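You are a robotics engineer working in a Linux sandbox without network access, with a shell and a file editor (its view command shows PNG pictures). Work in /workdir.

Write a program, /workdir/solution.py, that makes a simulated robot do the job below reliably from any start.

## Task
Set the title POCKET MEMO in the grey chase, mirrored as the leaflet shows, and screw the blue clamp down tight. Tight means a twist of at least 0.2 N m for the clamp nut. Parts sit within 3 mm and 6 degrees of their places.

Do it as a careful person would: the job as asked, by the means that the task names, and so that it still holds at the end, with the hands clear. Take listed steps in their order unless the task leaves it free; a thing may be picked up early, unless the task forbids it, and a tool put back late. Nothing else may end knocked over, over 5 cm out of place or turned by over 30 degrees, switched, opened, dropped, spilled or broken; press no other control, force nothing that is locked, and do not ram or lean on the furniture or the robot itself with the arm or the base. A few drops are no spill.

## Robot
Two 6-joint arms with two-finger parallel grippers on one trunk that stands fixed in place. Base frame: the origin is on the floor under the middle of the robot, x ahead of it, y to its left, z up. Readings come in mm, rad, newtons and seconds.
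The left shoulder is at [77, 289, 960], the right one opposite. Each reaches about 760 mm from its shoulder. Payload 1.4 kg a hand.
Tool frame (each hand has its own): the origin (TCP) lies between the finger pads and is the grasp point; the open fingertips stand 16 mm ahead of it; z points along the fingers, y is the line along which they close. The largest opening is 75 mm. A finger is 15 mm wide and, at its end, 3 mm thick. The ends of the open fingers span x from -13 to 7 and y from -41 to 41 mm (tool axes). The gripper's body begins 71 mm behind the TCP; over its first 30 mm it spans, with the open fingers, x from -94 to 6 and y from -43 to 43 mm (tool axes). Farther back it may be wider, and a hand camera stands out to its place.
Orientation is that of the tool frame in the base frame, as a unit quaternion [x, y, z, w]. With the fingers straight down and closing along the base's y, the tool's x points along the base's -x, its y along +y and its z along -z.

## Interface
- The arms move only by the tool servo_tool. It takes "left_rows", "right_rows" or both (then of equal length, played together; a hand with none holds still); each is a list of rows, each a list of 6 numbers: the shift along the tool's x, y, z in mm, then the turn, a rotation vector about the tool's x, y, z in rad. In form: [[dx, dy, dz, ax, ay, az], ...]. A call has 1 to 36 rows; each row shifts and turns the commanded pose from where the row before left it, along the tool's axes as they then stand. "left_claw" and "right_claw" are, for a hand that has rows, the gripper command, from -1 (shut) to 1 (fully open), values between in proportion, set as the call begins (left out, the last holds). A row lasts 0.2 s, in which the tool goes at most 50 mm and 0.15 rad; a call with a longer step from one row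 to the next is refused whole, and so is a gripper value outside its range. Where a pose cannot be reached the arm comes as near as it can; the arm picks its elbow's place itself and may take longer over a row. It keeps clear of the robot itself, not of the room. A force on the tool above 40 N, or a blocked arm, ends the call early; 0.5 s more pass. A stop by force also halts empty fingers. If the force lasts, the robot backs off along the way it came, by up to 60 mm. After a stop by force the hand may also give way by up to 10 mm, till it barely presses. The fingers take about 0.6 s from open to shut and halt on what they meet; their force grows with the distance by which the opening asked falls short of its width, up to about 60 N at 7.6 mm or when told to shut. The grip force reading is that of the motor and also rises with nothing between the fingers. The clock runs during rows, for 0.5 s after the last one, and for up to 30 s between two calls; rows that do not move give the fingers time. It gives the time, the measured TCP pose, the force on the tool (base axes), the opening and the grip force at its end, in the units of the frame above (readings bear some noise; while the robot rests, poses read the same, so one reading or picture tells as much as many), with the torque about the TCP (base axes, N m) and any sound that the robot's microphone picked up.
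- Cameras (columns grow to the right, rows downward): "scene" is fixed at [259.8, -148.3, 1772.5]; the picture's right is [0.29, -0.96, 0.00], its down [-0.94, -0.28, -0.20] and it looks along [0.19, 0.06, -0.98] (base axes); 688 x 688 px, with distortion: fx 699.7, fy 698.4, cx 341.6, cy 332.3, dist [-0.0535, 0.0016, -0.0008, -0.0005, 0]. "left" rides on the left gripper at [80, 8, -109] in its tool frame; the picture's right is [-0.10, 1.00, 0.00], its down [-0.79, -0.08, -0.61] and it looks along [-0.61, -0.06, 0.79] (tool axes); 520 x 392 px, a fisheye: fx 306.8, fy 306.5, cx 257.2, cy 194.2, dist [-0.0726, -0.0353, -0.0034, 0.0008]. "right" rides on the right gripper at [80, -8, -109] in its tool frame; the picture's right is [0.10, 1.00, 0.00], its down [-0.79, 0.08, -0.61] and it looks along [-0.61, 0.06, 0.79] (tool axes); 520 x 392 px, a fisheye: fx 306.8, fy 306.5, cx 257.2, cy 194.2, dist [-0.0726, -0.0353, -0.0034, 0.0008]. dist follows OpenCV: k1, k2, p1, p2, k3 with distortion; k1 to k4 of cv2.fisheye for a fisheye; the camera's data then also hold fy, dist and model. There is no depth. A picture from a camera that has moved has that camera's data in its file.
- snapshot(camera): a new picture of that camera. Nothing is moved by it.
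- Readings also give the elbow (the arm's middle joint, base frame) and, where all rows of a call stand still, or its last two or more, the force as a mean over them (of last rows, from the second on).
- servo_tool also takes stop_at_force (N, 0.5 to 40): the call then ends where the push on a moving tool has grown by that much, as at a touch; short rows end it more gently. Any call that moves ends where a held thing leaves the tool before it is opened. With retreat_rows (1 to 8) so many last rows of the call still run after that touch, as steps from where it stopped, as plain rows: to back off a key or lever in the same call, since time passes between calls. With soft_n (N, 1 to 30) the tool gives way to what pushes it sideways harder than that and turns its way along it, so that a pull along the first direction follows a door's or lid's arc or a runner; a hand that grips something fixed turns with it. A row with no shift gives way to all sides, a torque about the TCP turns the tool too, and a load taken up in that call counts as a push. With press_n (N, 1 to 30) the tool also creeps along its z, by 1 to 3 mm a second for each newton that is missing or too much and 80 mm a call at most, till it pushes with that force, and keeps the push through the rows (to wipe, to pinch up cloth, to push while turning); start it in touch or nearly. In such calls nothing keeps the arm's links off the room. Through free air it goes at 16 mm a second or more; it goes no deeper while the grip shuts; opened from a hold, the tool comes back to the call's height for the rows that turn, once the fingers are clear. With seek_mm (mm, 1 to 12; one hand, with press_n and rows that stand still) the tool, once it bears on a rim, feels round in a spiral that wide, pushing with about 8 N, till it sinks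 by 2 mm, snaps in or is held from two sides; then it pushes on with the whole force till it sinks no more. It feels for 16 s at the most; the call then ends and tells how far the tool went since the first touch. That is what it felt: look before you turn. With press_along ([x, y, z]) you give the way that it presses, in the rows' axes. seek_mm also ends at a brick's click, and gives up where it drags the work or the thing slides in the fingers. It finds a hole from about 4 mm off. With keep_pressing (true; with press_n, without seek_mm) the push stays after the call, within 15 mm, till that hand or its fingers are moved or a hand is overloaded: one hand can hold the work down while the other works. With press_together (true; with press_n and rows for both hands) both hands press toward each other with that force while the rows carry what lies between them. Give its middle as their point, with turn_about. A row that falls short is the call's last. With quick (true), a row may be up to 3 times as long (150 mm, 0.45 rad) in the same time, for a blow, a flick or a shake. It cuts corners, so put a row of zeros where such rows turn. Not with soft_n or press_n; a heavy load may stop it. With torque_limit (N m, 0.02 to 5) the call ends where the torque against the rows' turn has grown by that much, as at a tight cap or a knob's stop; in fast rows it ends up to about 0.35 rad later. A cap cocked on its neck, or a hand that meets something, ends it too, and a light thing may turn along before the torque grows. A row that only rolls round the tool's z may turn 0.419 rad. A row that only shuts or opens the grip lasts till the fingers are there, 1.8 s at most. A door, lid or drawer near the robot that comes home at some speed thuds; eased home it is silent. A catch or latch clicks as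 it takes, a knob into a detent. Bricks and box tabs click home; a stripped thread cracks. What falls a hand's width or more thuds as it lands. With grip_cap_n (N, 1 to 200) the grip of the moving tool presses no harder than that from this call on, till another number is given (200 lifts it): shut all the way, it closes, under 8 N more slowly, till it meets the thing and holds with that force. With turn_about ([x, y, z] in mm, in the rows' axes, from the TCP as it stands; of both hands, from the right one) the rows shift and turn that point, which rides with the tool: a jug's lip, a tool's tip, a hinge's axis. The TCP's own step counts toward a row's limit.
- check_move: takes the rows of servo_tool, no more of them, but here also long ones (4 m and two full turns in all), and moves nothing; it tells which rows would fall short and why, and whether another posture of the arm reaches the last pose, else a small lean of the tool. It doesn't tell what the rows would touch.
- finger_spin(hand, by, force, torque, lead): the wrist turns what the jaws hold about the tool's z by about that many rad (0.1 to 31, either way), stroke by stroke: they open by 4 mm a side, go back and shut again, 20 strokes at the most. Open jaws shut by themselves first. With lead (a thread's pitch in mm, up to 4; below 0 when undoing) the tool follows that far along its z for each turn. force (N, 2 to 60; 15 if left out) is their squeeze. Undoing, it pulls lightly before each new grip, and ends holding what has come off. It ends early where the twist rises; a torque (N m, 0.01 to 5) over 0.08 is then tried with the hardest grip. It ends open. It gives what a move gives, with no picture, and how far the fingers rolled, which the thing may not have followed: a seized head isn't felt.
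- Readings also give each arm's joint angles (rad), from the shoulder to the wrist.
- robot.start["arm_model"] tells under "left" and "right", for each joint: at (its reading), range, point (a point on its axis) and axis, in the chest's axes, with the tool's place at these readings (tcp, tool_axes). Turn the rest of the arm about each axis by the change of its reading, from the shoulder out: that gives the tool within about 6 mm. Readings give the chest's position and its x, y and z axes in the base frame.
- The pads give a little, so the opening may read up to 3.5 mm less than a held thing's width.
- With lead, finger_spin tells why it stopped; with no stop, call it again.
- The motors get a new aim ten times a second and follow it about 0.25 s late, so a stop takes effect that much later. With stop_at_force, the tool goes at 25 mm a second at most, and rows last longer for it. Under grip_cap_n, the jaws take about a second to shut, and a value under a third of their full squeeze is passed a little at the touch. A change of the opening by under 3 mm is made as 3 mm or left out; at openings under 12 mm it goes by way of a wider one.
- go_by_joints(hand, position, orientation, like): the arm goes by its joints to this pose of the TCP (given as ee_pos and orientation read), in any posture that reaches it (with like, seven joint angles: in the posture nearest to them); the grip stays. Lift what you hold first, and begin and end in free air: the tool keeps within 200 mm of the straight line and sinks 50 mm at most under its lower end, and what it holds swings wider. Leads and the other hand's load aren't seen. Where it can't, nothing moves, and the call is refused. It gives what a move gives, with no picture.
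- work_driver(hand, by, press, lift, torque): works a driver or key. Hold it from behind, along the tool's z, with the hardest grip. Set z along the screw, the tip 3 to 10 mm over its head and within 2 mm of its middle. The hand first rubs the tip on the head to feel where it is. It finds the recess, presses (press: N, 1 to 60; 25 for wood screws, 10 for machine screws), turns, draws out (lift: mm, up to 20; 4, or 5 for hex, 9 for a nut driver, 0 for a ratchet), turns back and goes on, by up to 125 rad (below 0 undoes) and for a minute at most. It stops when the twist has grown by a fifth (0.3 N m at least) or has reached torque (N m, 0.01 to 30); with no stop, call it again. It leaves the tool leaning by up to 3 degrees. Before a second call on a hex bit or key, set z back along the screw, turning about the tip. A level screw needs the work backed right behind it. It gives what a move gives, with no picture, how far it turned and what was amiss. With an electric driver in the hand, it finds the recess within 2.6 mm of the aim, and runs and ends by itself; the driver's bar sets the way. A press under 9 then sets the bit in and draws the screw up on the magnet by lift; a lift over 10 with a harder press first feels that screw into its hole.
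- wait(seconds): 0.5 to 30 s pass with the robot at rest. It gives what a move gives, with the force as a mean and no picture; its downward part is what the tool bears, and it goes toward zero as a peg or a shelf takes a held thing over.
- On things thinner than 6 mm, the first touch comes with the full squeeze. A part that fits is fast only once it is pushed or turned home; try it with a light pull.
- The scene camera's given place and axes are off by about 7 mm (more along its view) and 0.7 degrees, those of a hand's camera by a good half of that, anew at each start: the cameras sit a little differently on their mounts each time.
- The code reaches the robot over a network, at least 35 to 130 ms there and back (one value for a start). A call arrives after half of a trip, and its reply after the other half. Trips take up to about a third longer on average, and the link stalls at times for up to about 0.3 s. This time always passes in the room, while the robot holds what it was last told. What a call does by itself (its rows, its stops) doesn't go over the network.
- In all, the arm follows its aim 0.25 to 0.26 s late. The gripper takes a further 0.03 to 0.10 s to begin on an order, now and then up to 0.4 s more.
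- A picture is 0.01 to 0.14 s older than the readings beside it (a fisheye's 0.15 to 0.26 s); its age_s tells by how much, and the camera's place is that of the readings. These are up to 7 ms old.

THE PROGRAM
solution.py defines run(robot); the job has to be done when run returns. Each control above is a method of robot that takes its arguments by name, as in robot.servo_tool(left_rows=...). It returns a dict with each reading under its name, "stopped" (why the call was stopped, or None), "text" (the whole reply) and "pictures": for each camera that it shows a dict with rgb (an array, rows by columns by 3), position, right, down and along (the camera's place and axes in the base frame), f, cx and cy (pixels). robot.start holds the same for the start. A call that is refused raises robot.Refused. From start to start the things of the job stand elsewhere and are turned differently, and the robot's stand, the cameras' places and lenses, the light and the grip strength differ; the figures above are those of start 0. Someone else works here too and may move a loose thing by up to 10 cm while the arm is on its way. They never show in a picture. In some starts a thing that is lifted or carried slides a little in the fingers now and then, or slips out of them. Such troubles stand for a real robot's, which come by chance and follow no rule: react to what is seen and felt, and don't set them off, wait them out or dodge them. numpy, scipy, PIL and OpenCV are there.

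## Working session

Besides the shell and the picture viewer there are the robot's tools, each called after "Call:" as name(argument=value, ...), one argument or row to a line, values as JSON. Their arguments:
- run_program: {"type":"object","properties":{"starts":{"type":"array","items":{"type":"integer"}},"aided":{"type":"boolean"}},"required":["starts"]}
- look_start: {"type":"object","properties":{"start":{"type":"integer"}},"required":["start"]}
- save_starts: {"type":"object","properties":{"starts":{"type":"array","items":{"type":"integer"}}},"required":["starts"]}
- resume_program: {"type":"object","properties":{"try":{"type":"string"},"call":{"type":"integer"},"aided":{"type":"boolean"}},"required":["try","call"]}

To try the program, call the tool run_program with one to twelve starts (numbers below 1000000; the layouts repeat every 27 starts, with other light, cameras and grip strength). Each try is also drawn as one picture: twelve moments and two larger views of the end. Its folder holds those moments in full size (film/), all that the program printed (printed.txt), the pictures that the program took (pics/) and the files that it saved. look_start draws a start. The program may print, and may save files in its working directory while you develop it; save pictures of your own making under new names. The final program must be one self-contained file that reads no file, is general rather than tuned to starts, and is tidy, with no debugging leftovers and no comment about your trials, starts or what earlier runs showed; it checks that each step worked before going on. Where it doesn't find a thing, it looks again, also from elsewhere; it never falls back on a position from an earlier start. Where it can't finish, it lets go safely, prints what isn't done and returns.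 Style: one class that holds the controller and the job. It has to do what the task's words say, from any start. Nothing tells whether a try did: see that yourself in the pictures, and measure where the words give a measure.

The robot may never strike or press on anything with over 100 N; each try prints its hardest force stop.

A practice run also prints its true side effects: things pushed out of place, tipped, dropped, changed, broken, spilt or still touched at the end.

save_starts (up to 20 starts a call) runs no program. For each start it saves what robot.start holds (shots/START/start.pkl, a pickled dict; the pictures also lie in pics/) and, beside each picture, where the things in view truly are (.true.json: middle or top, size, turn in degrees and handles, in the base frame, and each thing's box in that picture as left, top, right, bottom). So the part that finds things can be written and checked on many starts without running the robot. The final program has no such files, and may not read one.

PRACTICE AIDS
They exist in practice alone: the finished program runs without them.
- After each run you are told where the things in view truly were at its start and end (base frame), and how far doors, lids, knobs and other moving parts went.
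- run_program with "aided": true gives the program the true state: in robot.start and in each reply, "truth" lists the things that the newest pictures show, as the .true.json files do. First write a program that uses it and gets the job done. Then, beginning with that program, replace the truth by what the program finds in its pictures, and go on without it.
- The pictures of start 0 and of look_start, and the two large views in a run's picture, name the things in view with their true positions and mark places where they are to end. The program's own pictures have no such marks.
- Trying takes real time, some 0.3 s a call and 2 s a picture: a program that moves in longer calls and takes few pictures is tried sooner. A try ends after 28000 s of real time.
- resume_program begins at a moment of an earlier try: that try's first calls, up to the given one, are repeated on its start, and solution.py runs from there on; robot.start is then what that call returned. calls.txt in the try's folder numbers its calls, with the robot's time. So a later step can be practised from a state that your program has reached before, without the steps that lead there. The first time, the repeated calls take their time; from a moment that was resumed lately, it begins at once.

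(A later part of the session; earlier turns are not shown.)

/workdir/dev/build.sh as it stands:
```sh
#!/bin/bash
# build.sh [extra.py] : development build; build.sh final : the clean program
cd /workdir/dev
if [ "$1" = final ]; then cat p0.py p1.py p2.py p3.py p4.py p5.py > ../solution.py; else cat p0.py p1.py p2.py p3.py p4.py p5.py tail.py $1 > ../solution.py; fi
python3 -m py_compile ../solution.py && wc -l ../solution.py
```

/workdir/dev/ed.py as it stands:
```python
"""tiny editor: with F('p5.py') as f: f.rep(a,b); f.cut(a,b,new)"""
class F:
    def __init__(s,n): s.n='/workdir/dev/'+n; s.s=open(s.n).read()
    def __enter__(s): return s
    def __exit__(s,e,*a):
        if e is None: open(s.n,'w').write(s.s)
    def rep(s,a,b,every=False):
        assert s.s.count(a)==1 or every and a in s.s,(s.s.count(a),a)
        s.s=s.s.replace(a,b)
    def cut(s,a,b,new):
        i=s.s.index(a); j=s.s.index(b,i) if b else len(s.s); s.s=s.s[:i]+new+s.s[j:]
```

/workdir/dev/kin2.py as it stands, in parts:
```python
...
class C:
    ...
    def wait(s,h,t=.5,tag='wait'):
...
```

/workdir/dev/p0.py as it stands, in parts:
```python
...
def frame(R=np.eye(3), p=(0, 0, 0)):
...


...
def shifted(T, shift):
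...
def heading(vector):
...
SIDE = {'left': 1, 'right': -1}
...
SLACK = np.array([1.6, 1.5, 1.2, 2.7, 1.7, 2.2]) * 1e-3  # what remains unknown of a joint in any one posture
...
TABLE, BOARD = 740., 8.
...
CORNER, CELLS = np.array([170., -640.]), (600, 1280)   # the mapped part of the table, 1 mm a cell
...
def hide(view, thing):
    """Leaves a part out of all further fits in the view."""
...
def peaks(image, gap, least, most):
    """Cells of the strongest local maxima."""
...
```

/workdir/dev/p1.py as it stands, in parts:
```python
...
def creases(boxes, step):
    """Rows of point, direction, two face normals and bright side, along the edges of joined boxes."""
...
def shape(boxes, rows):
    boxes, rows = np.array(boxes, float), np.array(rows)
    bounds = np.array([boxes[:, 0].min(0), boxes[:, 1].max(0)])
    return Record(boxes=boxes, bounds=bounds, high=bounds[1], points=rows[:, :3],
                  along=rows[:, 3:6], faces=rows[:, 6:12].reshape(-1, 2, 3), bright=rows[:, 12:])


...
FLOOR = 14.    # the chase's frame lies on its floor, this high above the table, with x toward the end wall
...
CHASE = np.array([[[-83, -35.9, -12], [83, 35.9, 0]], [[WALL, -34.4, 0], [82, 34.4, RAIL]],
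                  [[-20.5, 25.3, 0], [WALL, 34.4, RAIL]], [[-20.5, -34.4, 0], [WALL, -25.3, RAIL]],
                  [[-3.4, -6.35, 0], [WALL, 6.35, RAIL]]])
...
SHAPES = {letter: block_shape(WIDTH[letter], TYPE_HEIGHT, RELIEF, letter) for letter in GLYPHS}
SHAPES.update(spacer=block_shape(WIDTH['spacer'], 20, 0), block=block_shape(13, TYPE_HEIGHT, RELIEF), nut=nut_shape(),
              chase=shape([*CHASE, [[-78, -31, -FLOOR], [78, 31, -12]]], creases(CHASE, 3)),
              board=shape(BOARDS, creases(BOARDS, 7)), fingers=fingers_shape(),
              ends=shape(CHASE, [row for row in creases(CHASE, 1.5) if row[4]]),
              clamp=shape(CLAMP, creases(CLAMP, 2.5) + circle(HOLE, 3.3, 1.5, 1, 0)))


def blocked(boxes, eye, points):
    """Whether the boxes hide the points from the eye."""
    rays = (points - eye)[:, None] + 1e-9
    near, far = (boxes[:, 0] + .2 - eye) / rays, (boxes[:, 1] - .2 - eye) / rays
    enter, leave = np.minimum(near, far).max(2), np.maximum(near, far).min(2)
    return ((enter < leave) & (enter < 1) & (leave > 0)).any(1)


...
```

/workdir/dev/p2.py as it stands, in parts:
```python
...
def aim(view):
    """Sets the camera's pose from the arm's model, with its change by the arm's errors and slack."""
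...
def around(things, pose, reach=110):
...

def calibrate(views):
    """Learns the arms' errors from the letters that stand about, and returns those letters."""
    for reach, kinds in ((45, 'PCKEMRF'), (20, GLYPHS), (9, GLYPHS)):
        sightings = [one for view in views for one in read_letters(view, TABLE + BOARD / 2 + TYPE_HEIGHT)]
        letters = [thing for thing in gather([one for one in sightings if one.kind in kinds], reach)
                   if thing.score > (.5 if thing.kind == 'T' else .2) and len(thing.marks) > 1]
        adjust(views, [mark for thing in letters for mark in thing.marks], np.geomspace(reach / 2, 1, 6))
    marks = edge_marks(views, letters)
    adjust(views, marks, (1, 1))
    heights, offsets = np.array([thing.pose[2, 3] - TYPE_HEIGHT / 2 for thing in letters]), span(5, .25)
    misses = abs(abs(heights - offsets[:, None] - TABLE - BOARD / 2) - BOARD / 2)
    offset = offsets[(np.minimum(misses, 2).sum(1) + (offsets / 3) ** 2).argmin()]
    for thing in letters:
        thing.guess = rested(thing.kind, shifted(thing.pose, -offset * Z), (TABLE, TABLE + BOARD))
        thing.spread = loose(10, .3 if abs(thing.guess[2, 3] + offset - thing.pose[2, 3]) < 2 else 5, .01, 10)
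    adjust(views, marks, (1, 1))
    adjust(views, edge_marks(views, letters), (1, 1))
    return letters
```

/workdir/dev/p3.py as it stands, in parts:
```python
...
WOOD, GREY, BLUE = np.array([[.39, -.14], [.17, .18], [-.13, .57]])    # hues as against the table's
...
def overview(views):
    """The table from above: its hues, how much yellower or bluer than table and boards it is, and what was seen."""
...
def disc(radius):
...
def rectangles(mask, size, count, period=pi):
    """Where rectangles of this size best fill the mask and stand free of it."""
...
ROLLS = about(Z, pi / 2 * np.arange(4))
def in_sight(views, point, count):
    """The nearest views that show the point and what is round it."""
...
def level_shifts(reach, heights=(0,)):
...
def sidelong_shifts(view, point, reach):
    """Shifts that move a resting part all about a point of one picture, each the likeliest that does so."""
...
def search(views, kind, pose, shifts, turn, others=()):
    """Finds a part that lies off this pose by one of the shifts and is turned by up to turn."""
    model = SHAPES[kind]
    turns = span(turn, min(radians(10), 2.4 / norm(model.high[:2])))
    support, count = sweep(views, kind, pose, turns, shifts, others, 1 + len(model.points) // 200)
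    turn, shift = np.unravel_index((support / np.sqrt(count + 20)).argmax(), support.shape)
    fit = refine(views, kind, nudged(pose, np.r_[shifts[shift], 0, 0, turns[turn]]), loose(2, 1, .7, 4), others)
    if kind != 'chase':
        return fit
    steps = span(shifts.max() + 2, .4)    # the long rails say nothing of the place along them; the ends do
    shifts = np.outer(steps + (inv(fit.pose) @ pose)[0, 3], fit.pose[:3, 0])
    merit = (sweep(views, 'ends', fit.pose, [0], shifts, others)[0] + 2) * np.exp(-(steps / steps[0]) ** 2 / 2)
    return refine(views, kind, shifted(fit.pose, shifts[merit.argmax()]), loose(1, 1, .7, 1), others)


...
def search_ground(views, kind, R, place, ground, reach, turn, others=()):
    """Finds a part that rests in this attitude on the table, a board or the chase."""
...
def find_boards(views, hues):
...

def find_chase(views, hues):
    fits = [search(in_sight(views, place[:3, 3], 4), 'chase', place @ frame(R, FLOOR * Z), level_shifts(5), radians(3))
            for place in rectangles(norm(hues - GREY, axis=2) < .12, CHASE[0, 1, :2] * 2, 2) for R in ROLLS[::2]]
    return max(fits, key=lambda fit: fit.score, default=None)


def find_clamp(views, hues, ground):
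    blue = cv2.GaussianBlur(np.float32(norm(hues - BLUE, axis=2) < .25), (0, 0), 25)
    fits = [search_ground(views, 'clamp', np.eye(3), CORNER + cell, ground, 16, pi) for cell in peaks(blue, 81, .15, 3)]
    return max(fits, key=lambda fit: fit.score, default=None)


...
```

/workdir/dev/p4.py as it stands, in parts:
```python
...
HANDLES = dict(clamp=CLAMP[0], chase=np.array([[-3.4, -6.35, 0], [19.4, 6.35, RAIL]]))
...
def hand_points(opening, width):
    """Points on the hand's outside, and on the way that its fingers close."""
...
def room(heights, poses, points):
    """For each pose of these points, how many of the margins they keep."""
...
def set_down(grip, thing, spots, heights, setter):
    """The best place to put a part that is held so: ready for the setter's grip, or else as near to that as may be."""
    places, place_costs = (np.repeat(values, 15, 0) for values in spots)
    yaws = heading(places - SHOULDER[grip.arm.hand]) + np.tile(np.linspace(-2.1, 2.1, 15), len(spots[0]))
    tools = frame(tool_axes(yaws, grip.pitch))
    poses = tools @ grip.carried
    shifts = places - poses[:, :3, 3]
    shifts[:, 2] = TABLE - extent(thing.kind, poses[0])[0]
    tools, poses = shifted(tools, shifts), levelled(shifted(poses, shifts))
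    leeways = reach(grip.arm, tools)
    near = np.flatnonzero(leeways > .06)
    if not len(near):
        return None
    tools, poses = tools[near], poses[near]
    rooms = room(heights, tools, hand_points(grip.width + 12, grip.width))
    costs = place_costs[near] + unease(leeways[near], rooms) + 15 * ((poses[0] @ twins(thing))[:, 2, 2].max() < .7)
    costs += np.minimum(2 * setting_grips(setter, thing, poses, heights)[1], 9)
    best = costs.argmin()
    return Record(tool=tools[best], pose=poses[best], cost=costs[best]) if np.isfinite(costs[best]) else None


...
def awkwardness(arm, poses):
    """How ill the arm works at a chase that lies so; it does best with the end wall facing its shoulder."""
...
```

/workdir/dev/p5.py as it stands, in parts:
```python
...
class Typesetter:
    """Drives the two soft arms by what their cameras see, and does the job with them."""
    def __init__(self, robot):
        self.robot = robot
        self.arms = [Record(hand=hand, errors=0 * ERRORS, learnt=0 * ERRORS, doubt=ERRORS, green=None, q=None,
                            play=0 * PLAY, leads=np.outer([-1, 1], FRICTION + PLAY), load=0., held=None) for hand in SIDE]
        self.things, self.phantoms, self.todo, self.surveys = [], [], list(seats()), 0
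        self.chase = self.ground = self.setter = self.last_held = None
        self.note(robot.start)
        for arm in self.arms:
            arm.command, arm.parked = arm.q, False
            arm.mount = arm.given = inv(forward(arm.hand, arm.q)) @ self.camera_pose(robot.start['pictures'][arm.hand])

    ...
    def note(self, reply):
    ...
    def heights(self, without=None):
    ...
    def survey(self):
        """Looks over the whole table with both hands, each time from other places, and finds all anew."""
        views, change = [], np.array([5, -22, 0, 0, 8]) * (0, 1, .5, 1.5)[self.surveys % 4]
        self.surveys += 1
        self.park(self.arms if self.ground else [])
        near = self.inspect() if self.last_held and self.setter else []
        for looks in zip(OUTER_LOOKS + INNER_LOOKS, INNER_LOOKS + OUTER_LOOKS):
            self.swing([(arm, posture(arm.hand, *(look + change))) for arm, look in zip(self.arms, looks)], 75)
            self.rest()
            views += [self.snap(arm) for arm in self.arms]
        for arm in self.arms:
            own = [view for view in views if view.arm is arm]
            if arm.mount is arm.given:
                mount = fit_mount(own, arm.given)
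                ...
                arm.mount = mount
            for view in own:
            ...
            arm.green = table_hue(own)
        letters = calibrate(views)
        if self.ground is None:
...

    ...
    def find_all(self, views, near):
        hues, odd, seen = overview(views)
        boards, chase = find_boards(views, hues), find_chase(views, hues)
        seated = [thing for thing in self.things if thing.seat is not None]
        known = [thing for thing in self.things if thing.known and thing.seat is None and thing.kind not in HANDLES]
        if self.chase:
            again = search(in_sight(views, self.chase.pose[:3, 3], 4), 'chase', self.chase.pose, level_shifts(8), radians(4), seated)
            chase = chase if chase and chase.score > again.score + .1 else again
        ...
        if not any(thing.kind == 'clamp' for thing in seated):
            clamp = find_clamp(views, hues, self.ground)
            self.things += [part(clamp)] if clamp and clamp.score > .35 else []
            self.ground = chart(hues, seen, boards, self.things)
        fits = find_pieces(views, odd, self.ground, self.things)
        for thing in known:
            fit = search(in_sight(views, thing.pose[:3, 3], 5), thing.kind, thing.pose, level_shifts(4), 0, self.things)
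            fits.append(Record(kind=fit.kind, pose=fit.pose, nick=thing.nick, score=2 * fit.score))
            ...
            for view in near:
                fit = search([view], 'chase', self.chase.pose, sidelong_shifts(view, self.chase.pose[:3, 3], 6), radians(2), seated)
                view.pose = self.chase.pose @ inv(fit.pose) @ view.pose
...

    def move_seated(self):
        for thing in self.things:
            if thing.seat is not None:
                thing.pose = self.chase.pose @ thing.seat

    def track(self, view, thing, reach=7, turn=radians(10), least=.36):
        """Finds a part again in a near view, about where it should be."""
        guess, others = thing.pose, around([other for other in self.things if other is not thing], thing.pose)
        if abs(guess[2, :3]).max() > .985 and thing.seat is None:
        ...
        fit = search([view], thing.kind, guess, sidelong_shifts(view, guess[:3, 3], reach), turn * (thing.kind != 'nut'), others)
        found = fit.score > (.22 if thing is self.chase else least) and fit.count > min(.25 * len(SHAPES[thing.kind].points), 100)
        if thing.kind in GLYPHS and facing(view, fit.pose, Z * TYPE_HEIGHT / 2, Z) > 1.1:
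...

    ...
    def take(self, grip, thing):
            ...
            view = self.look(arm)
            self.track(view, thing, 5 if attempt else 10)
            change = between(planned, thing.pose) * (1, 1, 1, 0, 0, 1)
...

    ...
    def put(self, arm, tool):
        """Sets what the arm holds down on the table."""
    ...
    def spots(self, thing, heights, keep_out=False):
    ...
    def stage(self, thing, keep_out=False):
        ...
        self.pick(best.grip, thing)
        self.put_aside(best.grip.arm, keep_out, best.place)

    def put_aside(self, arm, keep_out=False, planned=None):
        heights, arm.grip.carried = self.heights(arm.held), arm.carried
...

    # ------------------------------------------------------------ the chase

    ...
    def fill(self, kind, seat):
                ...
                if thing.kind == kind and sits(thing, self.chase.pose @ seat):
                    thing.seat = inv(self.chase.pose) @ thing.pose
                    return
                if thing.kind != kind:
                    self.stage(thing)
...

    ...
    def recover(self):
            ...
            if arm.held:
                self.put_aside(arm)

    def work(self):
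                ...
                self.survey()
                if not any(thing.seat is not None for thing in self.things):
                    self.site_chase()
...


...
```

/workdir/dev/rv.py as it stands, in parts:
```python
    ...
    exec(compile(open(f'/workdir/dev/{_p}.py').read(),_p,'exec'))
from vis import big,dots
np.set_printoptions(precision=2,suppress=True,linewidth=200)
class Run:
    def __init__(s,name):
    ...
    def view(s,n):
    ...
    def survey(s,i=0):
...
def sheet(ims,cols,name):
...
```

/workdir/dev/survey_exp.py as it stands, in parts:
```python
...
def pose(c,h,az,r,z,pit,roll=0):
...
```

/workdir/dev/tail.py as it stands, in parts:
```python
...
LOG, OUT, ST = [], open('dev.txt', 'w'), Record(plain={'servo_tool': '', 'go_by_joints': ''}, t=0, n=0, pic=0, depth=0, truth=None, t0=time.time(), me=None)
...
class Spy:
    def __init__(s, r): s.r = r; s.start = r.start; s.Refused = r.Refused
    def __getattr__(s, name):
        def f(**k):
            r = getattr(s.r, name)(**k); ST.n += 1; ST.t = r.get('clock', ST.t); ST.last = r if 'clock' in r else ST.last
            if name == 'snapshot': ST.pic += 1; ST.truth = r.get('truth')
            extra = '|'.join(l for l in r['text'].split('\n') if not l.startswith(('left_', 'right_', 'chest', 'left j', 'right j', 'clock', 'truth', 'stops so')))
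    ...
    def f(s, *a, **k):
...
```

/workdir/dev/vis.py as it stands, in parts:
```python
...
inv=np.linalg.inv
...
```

View /workdir/v/r.png

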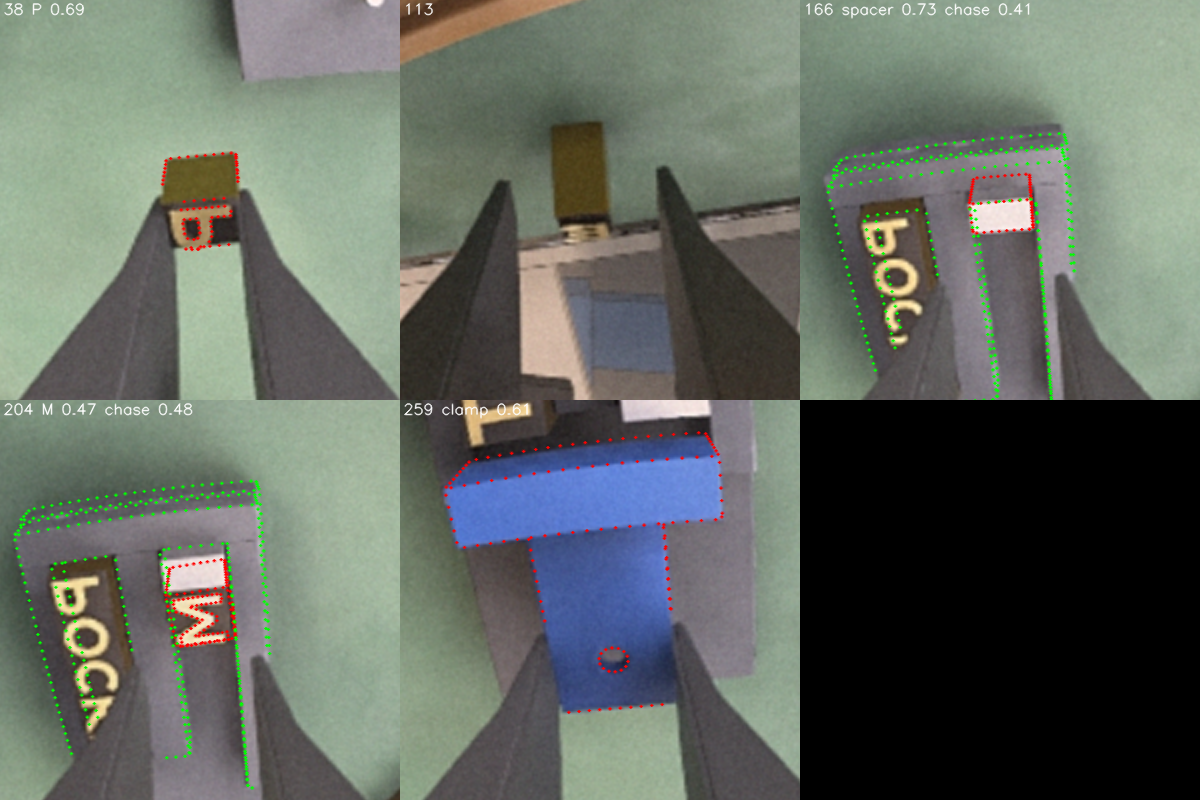

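```bash
cd /workdir/dev; python3 - <<'E'
from ed import F
with F('p1.py') as f:
    f.rep("return Record(boxes=boxes, bounds=bounds, high=bounds[1], points=rows[:, :3],","return Record(boxes=boxes, bounds=bounds, high=bounds[1], rows=rows, points=rows[:, :3],")
    f.rep("""              chase=shape([*CHASE, [[-78, -31, -FLOOR], [78, 31, -12]]], creases(CHASE, 3)),
""","""              empty=shape([*CHASE, [[-78, -31, -FLOOR], [78, 31, -12]]], creases(CHASE, 3)),
""")
    f.rep("""              ends=shape(CHASE, [row for row in creases(CHASE, 1.5) if row[4]]),
""","")
    f.rep("""def blocked(boxes""",'''def model_chase(seated):
    """Brings the chase's model up to date with the parts in it, and that of its edges that run across."""
    parts = [(SHAPES['empty'], 0 * Z)] + [(SHAPES[thing.kind], thing.seat[:3, 3]) for thing in seated if thing.kind != 'nut']
    boxes = np.vstack([model.boxes + place for model, place in parts])
    rows = np.vstack([model.rows + np.pad(place, (0, 12)) for model, place in parts])
    SHAPES.update(chase=shape(boxes, rows), ends=shape(boxes, rows[abs(rows[:, 4]) > .7]))


def blocked(boxes''')
with F('p3.py') as f:
    f.rep("1 + len(model.points) // 200)","1 + min(len(model.points) // 200, 3))")
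with F('p4.py') as f:
    f.rep("rooms = room(heights, tools, hand_points(grip.width + 12, grip.width))","rooms = room(heights, shifted(tools, 3 * Z * (thing.kind == 'clamp')), hand_points(grip.width + 12, grip.width))")
with F('p5.py') as f:
    f.rep("        self.note(robot.start)\n","        model_chase([])\n        self.note(robot.start)\n")
    f.rep("""        seated = [thing for thing in self.things if thing.seat is not None]
        known = [thing for thing in self.things if thing.known and thing.seat is None and thing.kind not in HANDLES]
""","""        seated, known = self.seated(), [thing for thing in self.things[1:] if thing.known and thing.seat is None]
""")
    f.rep("level_shifts(8), radians(4), seated)","level_shifts(8), radians(4))")
    f.rep("""            clamp = find_clamp(views, hues, self.ground)
""","""            clamp = find_clamp(views, hues, self.ground, [thing.pose[:2, 3] for thing in known if thing.kind == 'clamp'])
""")
    f.rep("""        for thing in known:
            fit""","""        for thing in (thing for thing in known if thing.kind != 'clamp'):
            fit""")
    f.rep("6), radians(2), seated)","6), radians(2))")
    f.rep("""    def move_seated(self):
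        for thing in self.things:
            if thing.seat is not None:
                thing.pose = self.chase.pose @ thing.seat
""","""    def seated(self):
        return [thing for thing in self.things if thing.seat is not None]

    def move_seated(self):
        for thing in self.seated():
            thing.pose = self.chase.pose @ thing.seat

    def note_seat(self, thing, seat):
        thing.seat = frame(p=(inv(self.chase.pose) @ thing.pose)[:3, 3])
        model_chase(self.seated())
""")
    f.rep("def note_seat(self, thing, seat)","def note_seat(self, thing)")
    f.rep("around([other for other in self.things if other is not thing], thing.pose)","around([other for other in self.things if other is not thing and other.seat is None], thing.pose)")
    f.rep("fit.count > min(.25 * len(SHAPES[thing.kind].points), 100)","fit.count > min(.25 * len(SHAPES[thing.kind].points), 60)")
    f.rep("self.track(view, thing, 5 if attempt else 10)","self.track(view, thing, *((5, radians(10), .28) if attempt else (10,)))")
    f.rep("                    thing.seat = inv(self.chase.pose) @ thing.pose\n                    return\n","                    return self.note_seat(thing)\n")
    f.rep("            raise\n        thing.seat = inv(self.chase.pose) @ thing.pose\n","            raise\n        self.note_seat(thing)\n")
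    f.rep("if not any(thing.seat is not None for thing in self.things):","if not self.seated():")
    f.rep("self.put_aside(best.grip.arm, keep_out, best.place)","self.put_aside(best.grip.arm, best.place.tool, keep_out)")
    f.cut("    def put_aside(","    # ------------------------------------------------------------ the chase",'''    def put_aside(self, arm, fallback, keep_out=False):
        heights, arm.grip.carried = self.heights(arm.held), arm.carried
        place = set_down(arm.grip, arm.held, self.spots(arm.held, heights, keep_out), heights, self.setter)
        self.put(arm, place.tool if place else fallback)

''')
    f.rep("                self.put_aside(arm)\n","                self.put_aside(arm, arm.grip.tool)\n")
with F('p3.py') as f:
    f.rep("def find_clamp(views, hues, ground):","def find_clamp(views, hues, ground, places):")
    f.rep("    fits = [search_ground(views, 'clamp', np.eye(3), CORNER + cell, ground, 16, pi) for cell in peaks(blue, 81, .15, 3)]",
          "    fits = [search_ground(views, 'clamp', np.eye(3), place, ground, 16, pi) for place in [*places, *(CORNER + peaks(blue, 81, .15, 3))]]")
with F('rv.py') as f:
    f.rep("from vis import big,dots\n","from vis import big,dots\nmodel_chase([])\n")
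E
grep -n "'chase'\]" p*.py | head; ./d 027 19 236 271 | grep -v "glide\|steer" | cut -c1-160; grep find_all /workdir/runs/027_start19/dev.txt | tail -3 | cut -c1-400
```

```text
p5.py:484:        self.weigh(arm, WEIGHT['chase'])
1260 p238 find_all call 903
1260 p238 fill clamp ======== call 903
1260 p238 take clamp left (323.2 224.2 750.3 y-178.8 t0.0) tool (341.2 224.6 755.8 y-178.8 t0.0) open 43 cost 0.0 call 903
1283 p239 track clamp 0.65/169 (325.7 224.8 749.9 y-178.5 t0.2) T:cla [-1.7 0.2 0.1] y-179 t0
1286 p240 track clamp 0.66/150 (325.4 224.7 748.9 y-178.5 t0.1) T:cla [-1.4 0.3 1.1] y-179 t0
1291 p241 check_grip 0.62/127 w27.7 at [19.2 0.1 7.1] pitch -0.1 T:cla [-0.9 -0.1 -0.9] y-179 t0
1296 p242 check_grip 0.64/127 w27.7 at [19.2 0.2 7.1] pitch 0.0 T:cla [-1.2 -0.2 -0.3] y137 t0
1296 p242 TROUBLE the chase is not where it was lastfit 0.40/90
1300 p242 put (343.2 224.2 757.2 y-178.9 t0.0)
1305 p243 check_grip 0.63/127 w27.7 at [19.2 0.1 7. ] pitch -0.1 T:cla [-0.7 0.7 -0.2] y-179 t1
1313 p244 track clamp 0.71/171 (324.3 224.1 750.0 y-179.5 t0.1) T:cla [-0.3 -0.1 -0. ] y-180 t0
1391 p271 find_all call 1000
1391 p271 fill clamp ======== call 1000
1391 p271 TROUBLE no clamp is in sight lastfit -0.05/131
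 1260 p238 find_all chase(379.5 56.2 755.5 y137.7) clamp(323.2 224.2 750.3 y-178.8) F(423.9 -230.4 760.7 y-88.0) R(493.3 230.4 760.7 y-90.8) nut(595.8 -33.4 745.1 y-0.0) call 903
 1391 p271 find_all chase(377.0 58.4 754.7 y137.7) F(424.2 -230.4 761.0 y-88.5) nut(594.8 -30.0 744.8 y-0.0) call 1000
 1489 p298 find_all chase(376.9 55.8 751.1 y138.2) clamp(322.3 223.5 748.5 y-179.7) F(424.4 -229.7 759.6 y-88.1) R(493.7 229.5 759.4 y-90.6) nut(595.4 -32.6 745.8 y-0.0) call 1072
```

```bash
cd /workdir/dev; cat > a.py <<'E'
from rv import *
R=Run('027_start19')
print([l[1] for l in R.surveys])
ims=[]
for i in (3,4,5):
    V,T,g,arms=R.survey(i)
    hues,odd,seen=overview(V)
    print(i,[a.green for a in arms],[np.abs(v.slack/SLACK).max().round(1) for v in V])
    im=np.dstack([128+hues[...,1]*200,128+0*odd,128+hues[...,0]*200]).clip(0,255).astype(np.uint8)
    im[(norm(hues-GREY,axis=2)<.12)]=(255,255,255)
    ims.append(im[::-1,::-1][100:,200:1080].copy())
    print([p[:2,3] for p in rectangles(norm(hues - GREY, axis=2) < .12, CHASE[0, 1, :2] * 2, 2)])
    blue = cv2.GaussianBlur(np.float32(norm(hues - BLUE, axis=2) < .25), (0, 0), 25);print(blue.max(),CORNER+peaks(blue,81,.05,3))
    f=find_clamp(V,hues,g,[]);print(f and (f.score,f.pose[:3,3]))
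sheet([cv2.resize(i,None,fx=.7,fy=.7) for i in ims],2,'r')
E
python3 a.py
```

```text
[24, 53, 178, 238, 271, 298]
3 [array([-0.15, -0.12], dtype=float32), array([-0.12, -0.08], dtype=float32)] [np.float64(0.9), np.float64(0.0), np.float64(0.4), np.float64(1.8), np.float64(0.4), np.float64(1.4), np.float64(0.6), np.float64(1.4), np.float64(0.0), np.float64(2.7), np.float64(0.1), np.float64(0.3), np.float64(0.0), np.float64(0.0), np.float64(2.4), np.float64(0.0), np.float64(2.3), np.float64(0.3), np.float64(0.0), np.float64(0.4), np.float64(0.0), np.float64(0.5), np.float64(0.0), np.float64(0.6)]
[array([768.5, 250.5]), array([408.5, 550.5])]
0.31980342 [[312. 224.]]
(np.float64(0.4231537069297666), array([323.2 , 224.19, 750.33]))
4 [array([-0.14, -0.12], dtype=float32), array([-0.12, -0.08], dtype=float32)] [np.float64(0.0), np.float64(0.9), np.float64(0.0), np.float64(1.8), np.float64(0.6), np.float64(1.7), np.float64(0.3), np.float64(2.4), np.float64(0.0), np.float64(0.0), np.float64(0.5), np.float64(0.2), np.float64(3.0), np.float64(0.0), np.float64(1.0), np.float64(0.0), np.float64(1.7), np.float64(0.4), np.float64(0.0), np.float64(0.5), np.float64(0.0), np.float64(0.1), np.float64(0.0), np.float64(0.8)]
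[array([768.5, 250.5]), array([402.5, 550.5])]
0.22200684 [[306. 229.]]
(np.float64(0.31601064388332095), array([321.68, 224.35, 749.58]))
5 [array([-0.15, -0.12], dtype=float32), array([-0.12, -0.08], dtype=float32)] [np.float64(0.0), np.float64(0.0), np.float64(0.3), np.float64(0.8), np.float64(0.5), np.float64(0.6), np.float64(0.1), np.float64(0.8), np.float64(0.0), np.float64(0.1), np.float64(0.2), np.float64(0.8), np.float64(1.1), np.float64(0.0), np.float64(0.7), np.float64(0.0), np.float64(0.8), np.float64(0.2), np.float64(0.0), np.float64(0.3), np.float64(0.0), np.float64(0.3), np.float64(0.0), np.float64(0.5)]
[array([768.5, 250.5]), array([408.5, 548.5])]
0.28241235 [[310. 226.]]
(np.float64(0.4110866256978062), array([322.27, 223.5 , 748.48]))
```

View /workdir/v/r.png

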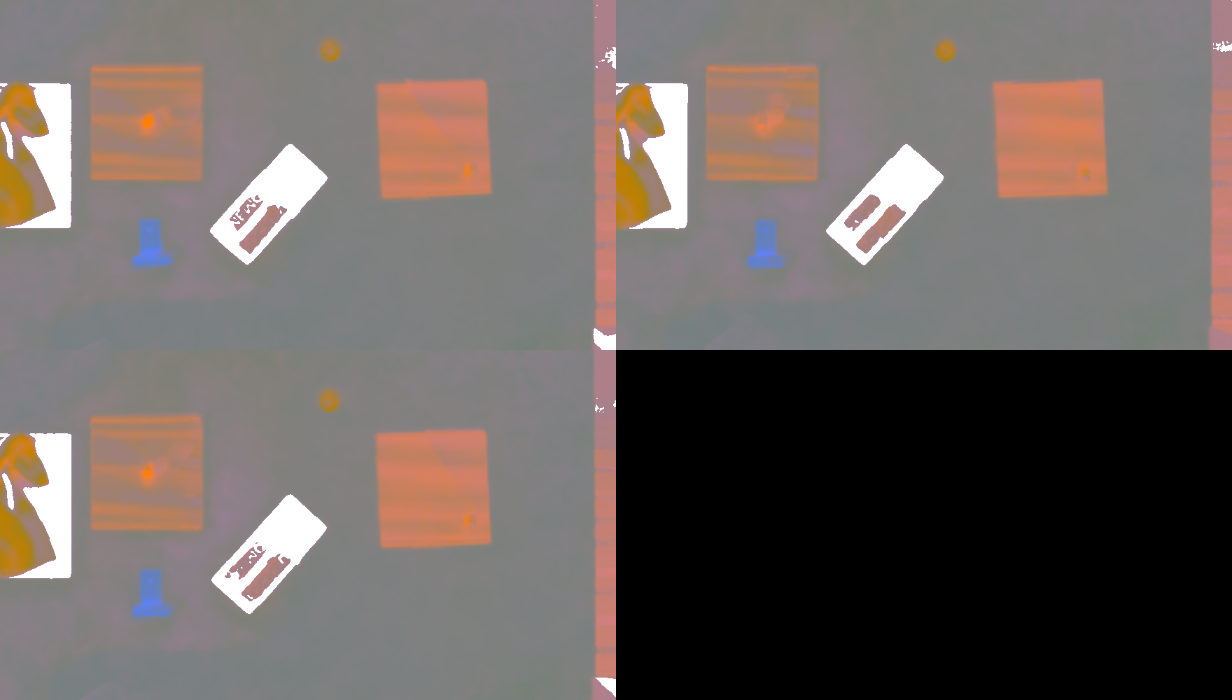

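```bash
cd /workdir/dev; python3 - <<'E'
from ed import F
with F('p2.py') as f:
    f.rep("def calibrate(views):\n    \"\"\"Learns the arms' errors from the letters that stand about, and returns those letters.\"\"\"","def calibrate(views, levels):\n    \"\"\"Learns the arms' errors from the letters that stand about on these levels, and returns those letters.\"\"\"")
    f.rep("misses = abs(abs(heights - offsets[:, None] - TABLE - BOARD / 2) - BOARD / 2)","misses = abs(heights - offsets[:, None] - levels[:, None, None]).min(0)")
    f.rep("-offset * Z), (TABLE, TABLE + BOARD))","-offset * Z), levels)")
with F('p3.py') as f:
    f.rep("""    fits = [search(in_sight(views, place[:3, 3], 4), 'chase', place @ frame(R, FLOOR * Z), level_shifts(5), radians(3))
            for place in rectangles(norm(hues - GREY, axis=2) < .12, CHASE[0, 1, :2] * 2, 2) for R in ROLLS[::2]]
""","""    grey = cv2.morphologyEx(np.uint8(norm(hues - GREY, axis=2) < .12), cv2.MORPH_CLOSE, disc(closing))
    fits = [search(in_sight(views, place[:3, 3], 4), 'chase', place @ frame(R, FLOOR * Z), level_shifts(5), radians(3))
            for place in rectangles(grey, CHASE[0, 1, :2] * 2, 4) for R in ROLLS[::2]]
""")
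    f.rep("def find_chase(views, hues):\n","def find_chase(views, hues, closing):\n    \"\"\"The best fit among the grey patches, with gaps in them closed that parts of this half width leave.\"\"\"\n")
with F('p5.py') as f:
    f.rep("letters = calibrate(views)","letters = calibrate(views, TABLE + np.array([0, BOARD] + [FLOOR] * bool(self.seated())))")
    f.rep("""        boards, chase = find_boards(views, hues), find_chase(views, hues)
        seated, known = self.seated(), [thing for thing in self.things[1:] if thing.known and thing.seat is None]
""","""        seated, known = self.seated(), [thing for thing in self.things[1:] if thing.known and thing.seat is None]
        boards, chase = find_boards(views, hues), find_chase(views, hues, 14 if seated else 0)
""")
    f.rep("clamp.score > .35","clamp.score > .25")
E
cat > a.py <<'E'
from rv import *
import time
for name,idx in (('027_start19',(2,3,4,5)),('027_start16',(2,3))):
  R=Run(name)
  for i in idx:
    V,T,g,arms=R.survey(i)
    for v in V: v.slack*=0;aim(v)
    calibrate(V,TABLE+np.array([0,BOARD,FLOOR]))
    S=[t for t in T if t.seat is not None]
    for t in S: t.seat=frame(p=t.seat[:3,3])
    model_chase(S)
    hues,odd,seen=overview(V)
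    t=time.time();f=find_chase(V,hues,14);print(i,len(S),'chase',f.score,f.pose[:3,3],np.degrees(heading(f.pose[:3,0])),'%.1fs'%(time.time()-t))
    f=find_clamp(V,hues,g,[]);print(f and (f.score,f.pose[:3,3]))
R=Run('027_start16')
for n in (166,204,214,248,259):
    v=R.view(n);T=v.things;S=[t for t in T if t.seat is not None]
    for t in S: t.seat=frame(p=t.seat[:3,3])
    model_chase(S)
    if n==259: hide(v,R.fits[n][0])
    c=T[0].pose;f=search([v],'chase',c,sidelong_shifts(v,c[:3,3],5),radians(2));print(n,len(S),f.score,f.count,f.pose[:3,3])
E
python3 a.py
```

```text
2 10 chase 0.32396448722035925 [376.97  56.05 753.23] 137.89798122759316 4.0s
(np.float64(0.6389639546680698), array([580.79,  61.87, 749.15]))
3 12 chase 0.3344506530191095 [376.16  54.83 753.74] 138.20998425012598 4.7s
(np.float64(0.4200355473324783), array([323.38, 224.38, 750.16]))
4 12 chase 0.3194275798332748 [376.73  56.03 752.9 ] 138.07217424727824 4.8s
(np.float64(0.6544578898332981), array([322.79, 224.09, 749.35]))
5 12 chase 0.31603146341409133 [377.08  55.85 753.81] 138.1790655672745 4.7s
(np.float64(0.46504202692597246), array([322.14, 223.45, 749.4 ]))
2 4 chase 0.4261898173753071 [292.28  68.27 752.66] 134.74268387432508 2.7s
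(np.float64(0.6452985098769702), array([ 451.72, -133.54,  749.52]))
3 6 chase 0.40868602775058555 [292.09  68.52 753.31] 134.6534054345567 2.9s
(np.float64(0.6694071653553134), array([ 451.77, -133.73,  749.76]))
166 6 0.4329991410029632 551 [293.47  67.83 753.45]
204 7 0.40895318467684033 647 [293.03  67.97 753.85]
214 8 0.42773248961097476 904 [292.5   67.16 753.88]
248 11 0.43422349522930004 1284 [292.21  67.86 753.58]
259 12 0.46694168602809916 439 [293.03  68.4  753.24]
```

```bash
cd /workdir/dev; cat > mkres.py <<'E'
"""mkres.py RUN PIC : writes x5.py that restores the state after picture PIC (a confirm picture or a survey's end)"""
from rv import *
import zlib,base64
R=Run(sys.argv[1]);n=int(sys.argv[2])
nxt=R.views[n+1][3]
S=[l for l in R.surveys if l[1]<=n][-1]
arms={a.hand:a for a in S[5]}
for k in range(S[1]+1,n+1): a=R.views[k][2].arm;arms[a.hand]=a
blob=base64.b64encode(zlib.compress(pickle.dumps((nxt,S[4],list(arms.values())))))
open('x5.py','w').write('''
import zlib, base64
def DEV(me):
    things, ground, arms = pickle.loads(zlib.decompress(base64.b64decode(%r)))
    me.things, me.chase, me.surveys = things, things[0], 1
    me.ground = Record(**{k: np.float64(x) if getattr(x, 'dtype', 0) == np.float16 else x for k, x in vars(ground).items()}); me.ground.chase = me.chase
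    for t in me.seated(): t.seat = frame(p=t.seat[:3, 3])
    model_chase(me.seated())
    for arm, old in zip(me.arms, arms):
        for k in ('errors', 'learnt', 'doubt', 'mount', 'given', 'green', 'leads'): setattr(arm, k, getattr(old, k))
    me.setter = min(me.arms, key=lambda arm: awkwardness(arm, me.chase.pose))
    del me.todo[:len(me.seated())]
    real = Typesetter.survey
    def skip(s): Typesetter.survey = real
    Typesetter.survey = skip
    me.work()
'''%blob)
E
python3 - <<'E'
from ed import F
with F('tail.py') as f:
    f.rep("""    def __init__(s, r): s.r = r; s.start = r.start; s.Refused = r.Refused
""","""    def __init__(s, r):
        s.r = r; s.start = dict(r.start); s.Refused = r.Refused
        if len(s.start.get('pictures') or ()) < 2:
            s.start = dict(r.wait(seconds=.5)); s.start['pictures'] = {h: r.snapshot(camera=h)['pictures'][h] for h in SIDE}; ST.pic = 2
""")
E
python3 mkres.py 027_start19 200; ./build.sh x5.py; sed -n 782,787p /workdir/runs/027_start19/calls.txt | cut -c1-150
```

```text
2015 ../solution.py
782 1109.7 s servo_tool
783 1110.9 s wait
784 1111.0 s snapshot
785 1114.0 s servo_tool
786 1114.8 s go_by_joints
787 1115.9 s wait
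```

Call:
resume_program(
  try="027_start19",
  call=784,
  aided=true,
)

```text
start 19: the program ran to its end; ended at 1666 s after 261 calls; force stops 0; side effects: none; picture: runs/028_start19/film.png
truly, at the start (base frame, mm): type chase middle [378.0, 57.0, 755.0], turned 138.0 degrees; letter p block middle [476.0, -63.0, 752.0], turned -131.0 degrees; letter o block middle [518.0, -220.0, 760.0], turned -112.0 degrees; letter c block middle [508.0, -22.0, 752.0], turned 62.0 degrees; letter k block middle [529.0, 238.0, 760.0], turned 87.0 degrees; letter e block middle [487.0, 126.0, 752.0], turned -175.0 degrees; letter t block middle [642.0, -22.0, 752.0], turned -26.0 degrees; type spacer middle [361.0, 224.0, 750.0], turned 8.0 degrees; letter m block middle [634.0, 162.0, 752.0], turned -8.0 degrees; letter e block middle [326.0, -71.0, 752.0], turned 118.0 degrees; letter m block middle [348.0, -163.0, 752.0], turned 55.0 degrees; letter o block middle [489.0, 34.0, 752.0], turned -74.0 degrees; type spacer middle [502.0, 78.0, 750.0], turned -76.0 degrees; line clamp middle [580.0, 63.0, 750.0], turned -53.0 degrees; clamp nut middle [594.0, -30.0, 746.0], turned 106.0 degrees; letter r block middle [495.0, 230.0, 760.0], turned -90.0 degrees
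truly, at the end (base frame, mm): type chase middle [378.0, 57.0, 755.0], turned 138.0 degrees; letter p block middle [319.0, 89.0, 766.0], turned 138.0 degrees; letter o block middle [329.0, 80.0, 766.0], turned 138.0 degrees; letter c block middle [339.0, 71.0, 766.0], turned 138.0 degrees; letter k block middle [349.0, 62.0, 766.0], turned 138.0 degrees; letter e block middle [359.0, 95.0, 766.0], turned 138.0 degrees; letter t block middle [367.0, 45.0, 766.0], turned 138.0 degrees; type spacer middle [340.0, 113.0, 764.0], turned -42.0 degrees; letter m block middle [369.0, 86.0, 766.0], turned 138.0 degrees; letter e block middle [358.0, 54.0, 766.0], turned 138.0 degrees; letter m block middle [349.0, 104.0, 766.0], turned 138.0 degrees; letter o block middle [381.0, 76.0, 766.0], turned 138.0 degrees; type spacer middle [389.0, 68.0, 764.0], turned 138.0 degrees; line clamp middle [407.0, 31.0, 764.0], turned 139.0 degrees; clamp nut middle [420.0, 19.0, 765.0], turned 82.0 degrees; paste cloth middle [450.0, 453.0, 760.0], its own corners [[384.0, 474.0, 745.0], [372.0, 359.0, 745.0], [479.0, 369.0, 746.0], [527.0, 489.0, 747.0]], 40% lying open
```

```bash
cd /workdir/dev; ./d 028 19 | grep -v "glide" | sed -n '12,200p' | cut -c1-130 | awk '!/track chase/ || NR<60'
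```

```text
1162 p010 check_grip 0.53/136 w27.7 at [17.9 -0.6 7.1] pitch 0.0 T:cla [ 0.4 -0.7 0.1] y-100 t1
1169 p011 check_grip 0.61/136 w27.7 at [18. -0.5 7.1] pitch 0.1 T:cla [ 0.3 1.2 -0.1] y138 t0
1169 p011 track chase 0.40/366 (376.5 56.1 754.8 y139.0 t0.6) T:cha [1.5 0.9 0.2] y138 t0
1169 p011 sight [-43.5 0.5 38.4|0.5 0.1 -0.8]
1171 p011 steer to [-41.5 0. 30. ] lack [2.6 0.3 1. ]
1172 p012 check_grip 0.61/136 w27.7 at [18.1 -0.4 6.8] pitch -0.0 T:cla [-0.7 2.2 -0.7] y139 t1
1172 p012 track chase 0.33/391 (378.3 55.3 753.9 y137.1 t0.2) T:cha [-0.3 1.7 1.1] y138 t0
1172 p012 sight [-42.5 -0.5 29.7|-0.5 -0.2 1.7]
1174 p012 steer to [-38.5 0. 28. ] lack [ 1.8 1.4 -2.2]
1190 p012 SAYS servo_tool {'press_n': 4, 'seek_mm': 5} the left tool went since the first touch: [-3.5, 2.0, -15.7]|stopped in row
1192 p013 check_grip 0.56/134 w27.7 at [18. -0.2 5.3] pitch -3.0 T:cla [-0.7 1.8 -0.9] y137 t0
1192 p013 track chase 0.34/408 (378.5 54.5 752.9 y138.8 t1.0) T:cha [-0.5 2.5 2.1] y138 t0
1192 p013 sight [-38.9 -0.1 12.4|0.0 -1.5 -1.9]
1192 p013 thread 1.9127852443078446
1194 p013 steer to [-38.5 0. 8. ] lack [ 0.1 0.2 -5.2]
1200 p014 track chase 0.37/401 (378.8 55.3 753.1 y138.0 t1.2) T:cha [-0.8 1.7 1.9] y138 t0
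1200 p014 track clamp 0.59/148 (408.3 29.1 764.3 y138.6 t1.0) T:cla [-1.3 1.9 -0.3] y138 t0
1200 p014 confirm clamp OFF [-1.1 -0.4 0.5|0.0 0.0 0.0]
1200 p014 fill nut ======== call 55
1200 p014 take nut right (595.5 -31.8 744.0 y0.0 t0.2) tool (589.5 -35.3 757.9 y-150.0 t39.0) open 46 cost 2.5 call 55
1216 p015 track nut 0.73/72 (591.3 -30.8 745.4 y0.0 t0.3) T:nu [2.7 0.8 0.6] y106 t0
1220 p016 track nut 0.69/71 (590.5 -31.2 745.1 y-0.0 t0.5) T:nu [3.5 1.2 0.9] y106 t0
1224 p017 check_grip 0.72/49 w23.9 at [ 2.6 -0. 14.7] pitch -39.6 T:nu [ 2.5 1.1 -1.6] y105 t1
1224 p017 put (320.7 217.5 759.8 y-116.7 t38.8)
1230 p018 check_grip 0.67/50 w23.9 at [ 2.5 0.1 14.9] pitch -39.8 T:nu [ 3.3 3.3 -1.2] y139 t0
1238 p019 track nut 0.68/71 (324.8 227.1 747.2 y33.4 t0.1) T:nu [ 2.2 2.9 -1.2] y139 t0
1238 p019 take nut left (324.8 227.1 747.2 y-176.6 t0.0) tool (324.8 227.1 759.7 y-176.6 t0.0) open 40 cost 0.0 call 77
1248 p020 track nut 0.83/71 (326.9 228.6 746.3 y-176.6 t0.1) T:nu [ 0.1 1.4 -0.3] y139 t0
1251 p021 track nut 0.64/71 (327.3 229.4 745.8 y-176.6 t0.3) T:nu [-0.3 0.6 0.2] y139 t0
1256 p022 check_grip 0.72/50 w24.3 at [-2.7 -0.2 15.4] pitch -0.6 T:nu [-1.4 0.8 0.4] y139 t0
1261 p023 check_grip 0.68/50 w24.3 at [-2.7 -0.2 15.4] pitch -0.6 T:nu [-1.2 1.2 0.7] y94 t1
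1261 p023 track chase 0.39/614 (377.2 55.5 754.6 y138.7 t0.7) T:cha [0.8 1.5 0.4] y138 t0
1261 p023 sight [-57.9 1.7 32.6|0.6 0.1 -0.4]
1263 p023 steer to [-59.5 0. 26.5] lack [-4.6 -0.5 4.7]
1264 p024 check_grip 0.70/50 w24.3 at [-2.6 -0.3 15.4] pitch -0.7 T:nu [-1.3 2. 0.5] y95 t0
1264 p024 track chase 0.35/619 (377.9 55.6 754.3 y138.4 t0.8) T:cha [0.1 1.4 0.7] y138 t0
1264 p024 sight [-55.2 0.9 22.3|0.3 -0.9 0.3]
1266 p024 steer to [-56.5 0. 24.5] lack [ 2.8 0.4 -4.8]
1286 p024 SAYS servo_tool {'press_n': 4, 'seek_mm': 5} the left tool went since the first touch: [-2.2, 1.5, -0.1]
1288 p025 check_grip 0.62/50 w24.3 at [-2.6 -0.3 15.3] pitch -0.9 T:nu [-1.6 0.9 -0.4] y93 t4
1288 p025 track chase 0.40/419 (378.7 55.5 752.9 y138.1 t0.7) T:cha [-0.7 1.5 2.1] y138 t0
1288 p025 sight [-68.6 -1.6 20.7|-2.9 1.7 -0.4]
1294 p026 check_grip 0.68/50 w24.3 at [-3.2 -0.3 16.2] pitch -0.5 T:nu [-1.2 2.5 0.9] y94 t1
1294 p026 track chase 0.40/598 (376.9 55.4 754.4 y138.6 t0.5) T:cha [1.1 1.6 0.6] y138 t0
1294 p026 sight [-59.0 -0.3 32.6|0.3 0.3 -0.4]
1296 p026 steer to [-59.5 0. 26.5] lack [-4.5 0.8 2.9]
1297 p027 check_grip 0.67/50 w24.3 at [-3. -0.3 15.9] pitch -0.6 T:nu [-0.9 2.9 0.9] y95 t1
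1297 p027 track chase 0.39/637 (377.2 55.1 754.4 y138.3 t0.6) T:cha [0.8 1.9 0.6] y138 t0
1297 p027 sight [-55.0 -1.1 23.8|-0.2 -0.7 0.4]
1299 p027 steer to [-56.5 0. 24.5] lack [ 1. 1.3 -2.8]
1318 p027 SAYS servo_tool {'press_n': 4, 'seek_mm': 5} the left tool went since the first touch: [4.8, -0.6, -3.1]
1320 p028 check_grip 0.56/50 w24.3 at [-3.6 -0.3 16.7] pitch -1.0 T:nu [-2.5 2.8 1.5] y93 t1
1320 p028 track chase 0.40/406 (378.2 55.6 754.7 y137.8 t0.7) T:cha [-0.2 1.4 0.3] y138 t0
1320 p028 sight [-72.3 -4.0 17.4|-0.9 2.0 -0.4]
1326 p029 check_grip 0.62/50 w24.3 at [-3.2 -0.4 16.3] pitch -1.4 T:nu [-1.7 2.4 0.1] y94 t1
1326 p029 track chase 0.36/615 (378.0 55.0 753.5 y137.9 t0.8) T:cha [0. 2. 1.5] y138 t0
1326 p029 sight [-58.7 -0.9 41.6|0.6 -0.8 0.3]
1329 p029 steer to [-59.5 0. 26.5] lack [-1.5 1.7 3. ]
1330 p030 check_grip 0.60/50 w24.3 at [-3. -0.4 15.9] pitch -1.8 T:nu [-1.1 3.1 1.1] y94 t0
1330 p030 sight [-58.0 -1.4 25.1|-0.2 -0.8 0.3]
1332 p030 steer to [-56.5 0. 24.5] lack [ 1.4 0.8 -0.7]
1351 p030 SAYS servo_tool {'press_n': 4, 'seek_mm': 5} the left tool went since the first touch: [0.3, -0.2, -0.2]
1354 p031 check_grip 0.69/50 w24.3 at [-2.7 -0.3 15.4] pitch -1.8 T:nu [-1.6 2.5 0. ] y93 t0
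1354 p031 sight [-57.9 0.2 17.2|0.1 -1.0 -1.2]
1354 p031 thread 10.704120695380123
1356 p031 steer to [-56.5 0. 15.2] lack [ 1.3 0.3 -2.9]
1362 p032 track nut 0.84/71 (421.3 16.6 771.8 y138.3 t0.8) T:nu [-1.3 2.4 -0.8] y94 t0
1362 p032 confirm nut OFF [-1.3 -0.0 0.3|0.0 0.0 0.0]
1362 p032 screw_down ======== call 137
1384 p034 twist -1.70 tq 0.07 trail -16 w 25.1
1392 p034 twist 1.70 tq -0.05 trail 14 w 39.9
1404 p035 twist -1.70 tq -0.02 trail -16 w 25.5
1412 p035 twist 1.70 tq -0.02 trail 17 w 40.3
1424 p036 twist -1.70 tq 0.04 trail -17 w 24.7
1432 p036 twist 1.70 tq -0.02 trail 19 w 39.9
1445 p037 twist -1.70 tq 0.03 trail -18 w 25.5
1453 p037 twist 1.70 tq 0.02 trail 13 w 40.3
1465 p038 twist -1.70 tq 0.02 trail -16 w 25.1
1473 p038 twist 1.70 tq -0.03 trail 12 w 39.9
1486 p039 twist -1.70 tq 0.02 trail -17 w 25.1
1493 p039 twist 1.70 tq 0.00 trail 15 w 39.9
1506 p040 twist -1.70 tq 0.05 trail -18 w 25.5
1514 p040 twist 1.70 tq -0.05 trail 14 w 40.7
1526 p041 twist -1.70 tq 0.04 trail -16 w 24.7
1534 p041 twist 1.70 tq -0.01 trail 11 w 39.9
1546 p042 twist -1.20 tq 0.04 trail -17 w 25.5
1549 p042 twist -1.28 tq 0.03 trail -12 w 24.7
1550 p042 twist -1.35 tq 0.03 trail -16 w 24.7
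1552 p042 twist -1.42 tq -0.02 trail -13 w 24.7
1554 p042 twist -1.49 tq 0.05 trail -12 w 24.7
1556 p042 twist -1.56 tq 0.05 trail -6 w 24.7
1558 p042 twist -1.63 tq 0.06 trail -14 w 24.7
1560 p042 twist -1.70 tq 0.05 trail -7 w 24.7
1568 p042 twist 1.70 tq -0.01 trail 14 w 39.5
1579 p043 twist -1.20 tq 0.04 trail -20 w 25.1
1582 p043 twist -1.28 tq 0.04 trail -17 w 24.3
1584 p043 twist -1.35 tq 0.05 trail -18 w 24.3
1586 p043 twist -1.42 tq 0.06 trail -9 w 24.3
1588 p043 twist -1.49 tq 0.05 trail -5 w 24.3
1590 p043 twist -1.56 tq 0.05 trail -13 w 24.3
1592 p043 twist -1.63 tq 0.04 trail -10 w 24.3
1593 p043 twist -1.70 tq 0.02 trail -20 w 24.3
1601 p043 twist 1.70 tq -0.03 trail 9 w 40.3
1613 p044 twist -1.20 tq 0.07 trail -18 w 25.5
1616 p044 twist -1.28 tq 0.03 trail -8 w 24.7
1618 p044 twist -1.35 tq 0.00 trail -13 w 24.7
1620 p044 twist -1.42 tq 0.07 trail -11 w 24.7
1622 p044 twist -1.49 tq 0.04 trail -8 w 24.7
1624 p044 twist -1.56 tq 0.02 trail -15 w 24.7
1625 p044 twist -1.63 tq 0.04 trail -19 w 24.7
1627 p044 twist -1.70 tq 0.03 trail -13 w 24.7
1635 p044 twist 1.70 tq -0.02 trail 14 w 39.5
1647 p045 twist -1.20 tq 0.14 trail -25 w 25.1
1650 p045 twist -1.28 tq 0.21 trail -37 w 24.3
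1652 p045 twist -1.35 tq 0.34 trail -44 w 24.3
1654 p045 twist -1.42 tq 0.41 trail -45 w 24.7
1656 p045 twist -1.49 tq 0.46 trail -56 w 24.7
1660 p046 track nut 0.68/71 (418.7 15.5 765.7 y137.5 t0.5) T:nu [ 1.3 3.5 -0.7] y82 t0
1660 p046 confirm nut OFF [-1.5 0.3 0.2|0.0 0.0 0.0]
1666 p046 END real 1540 s cpu 17 calls 258 [array([[ -6., -30., -13., -6., -10., -11.],
```

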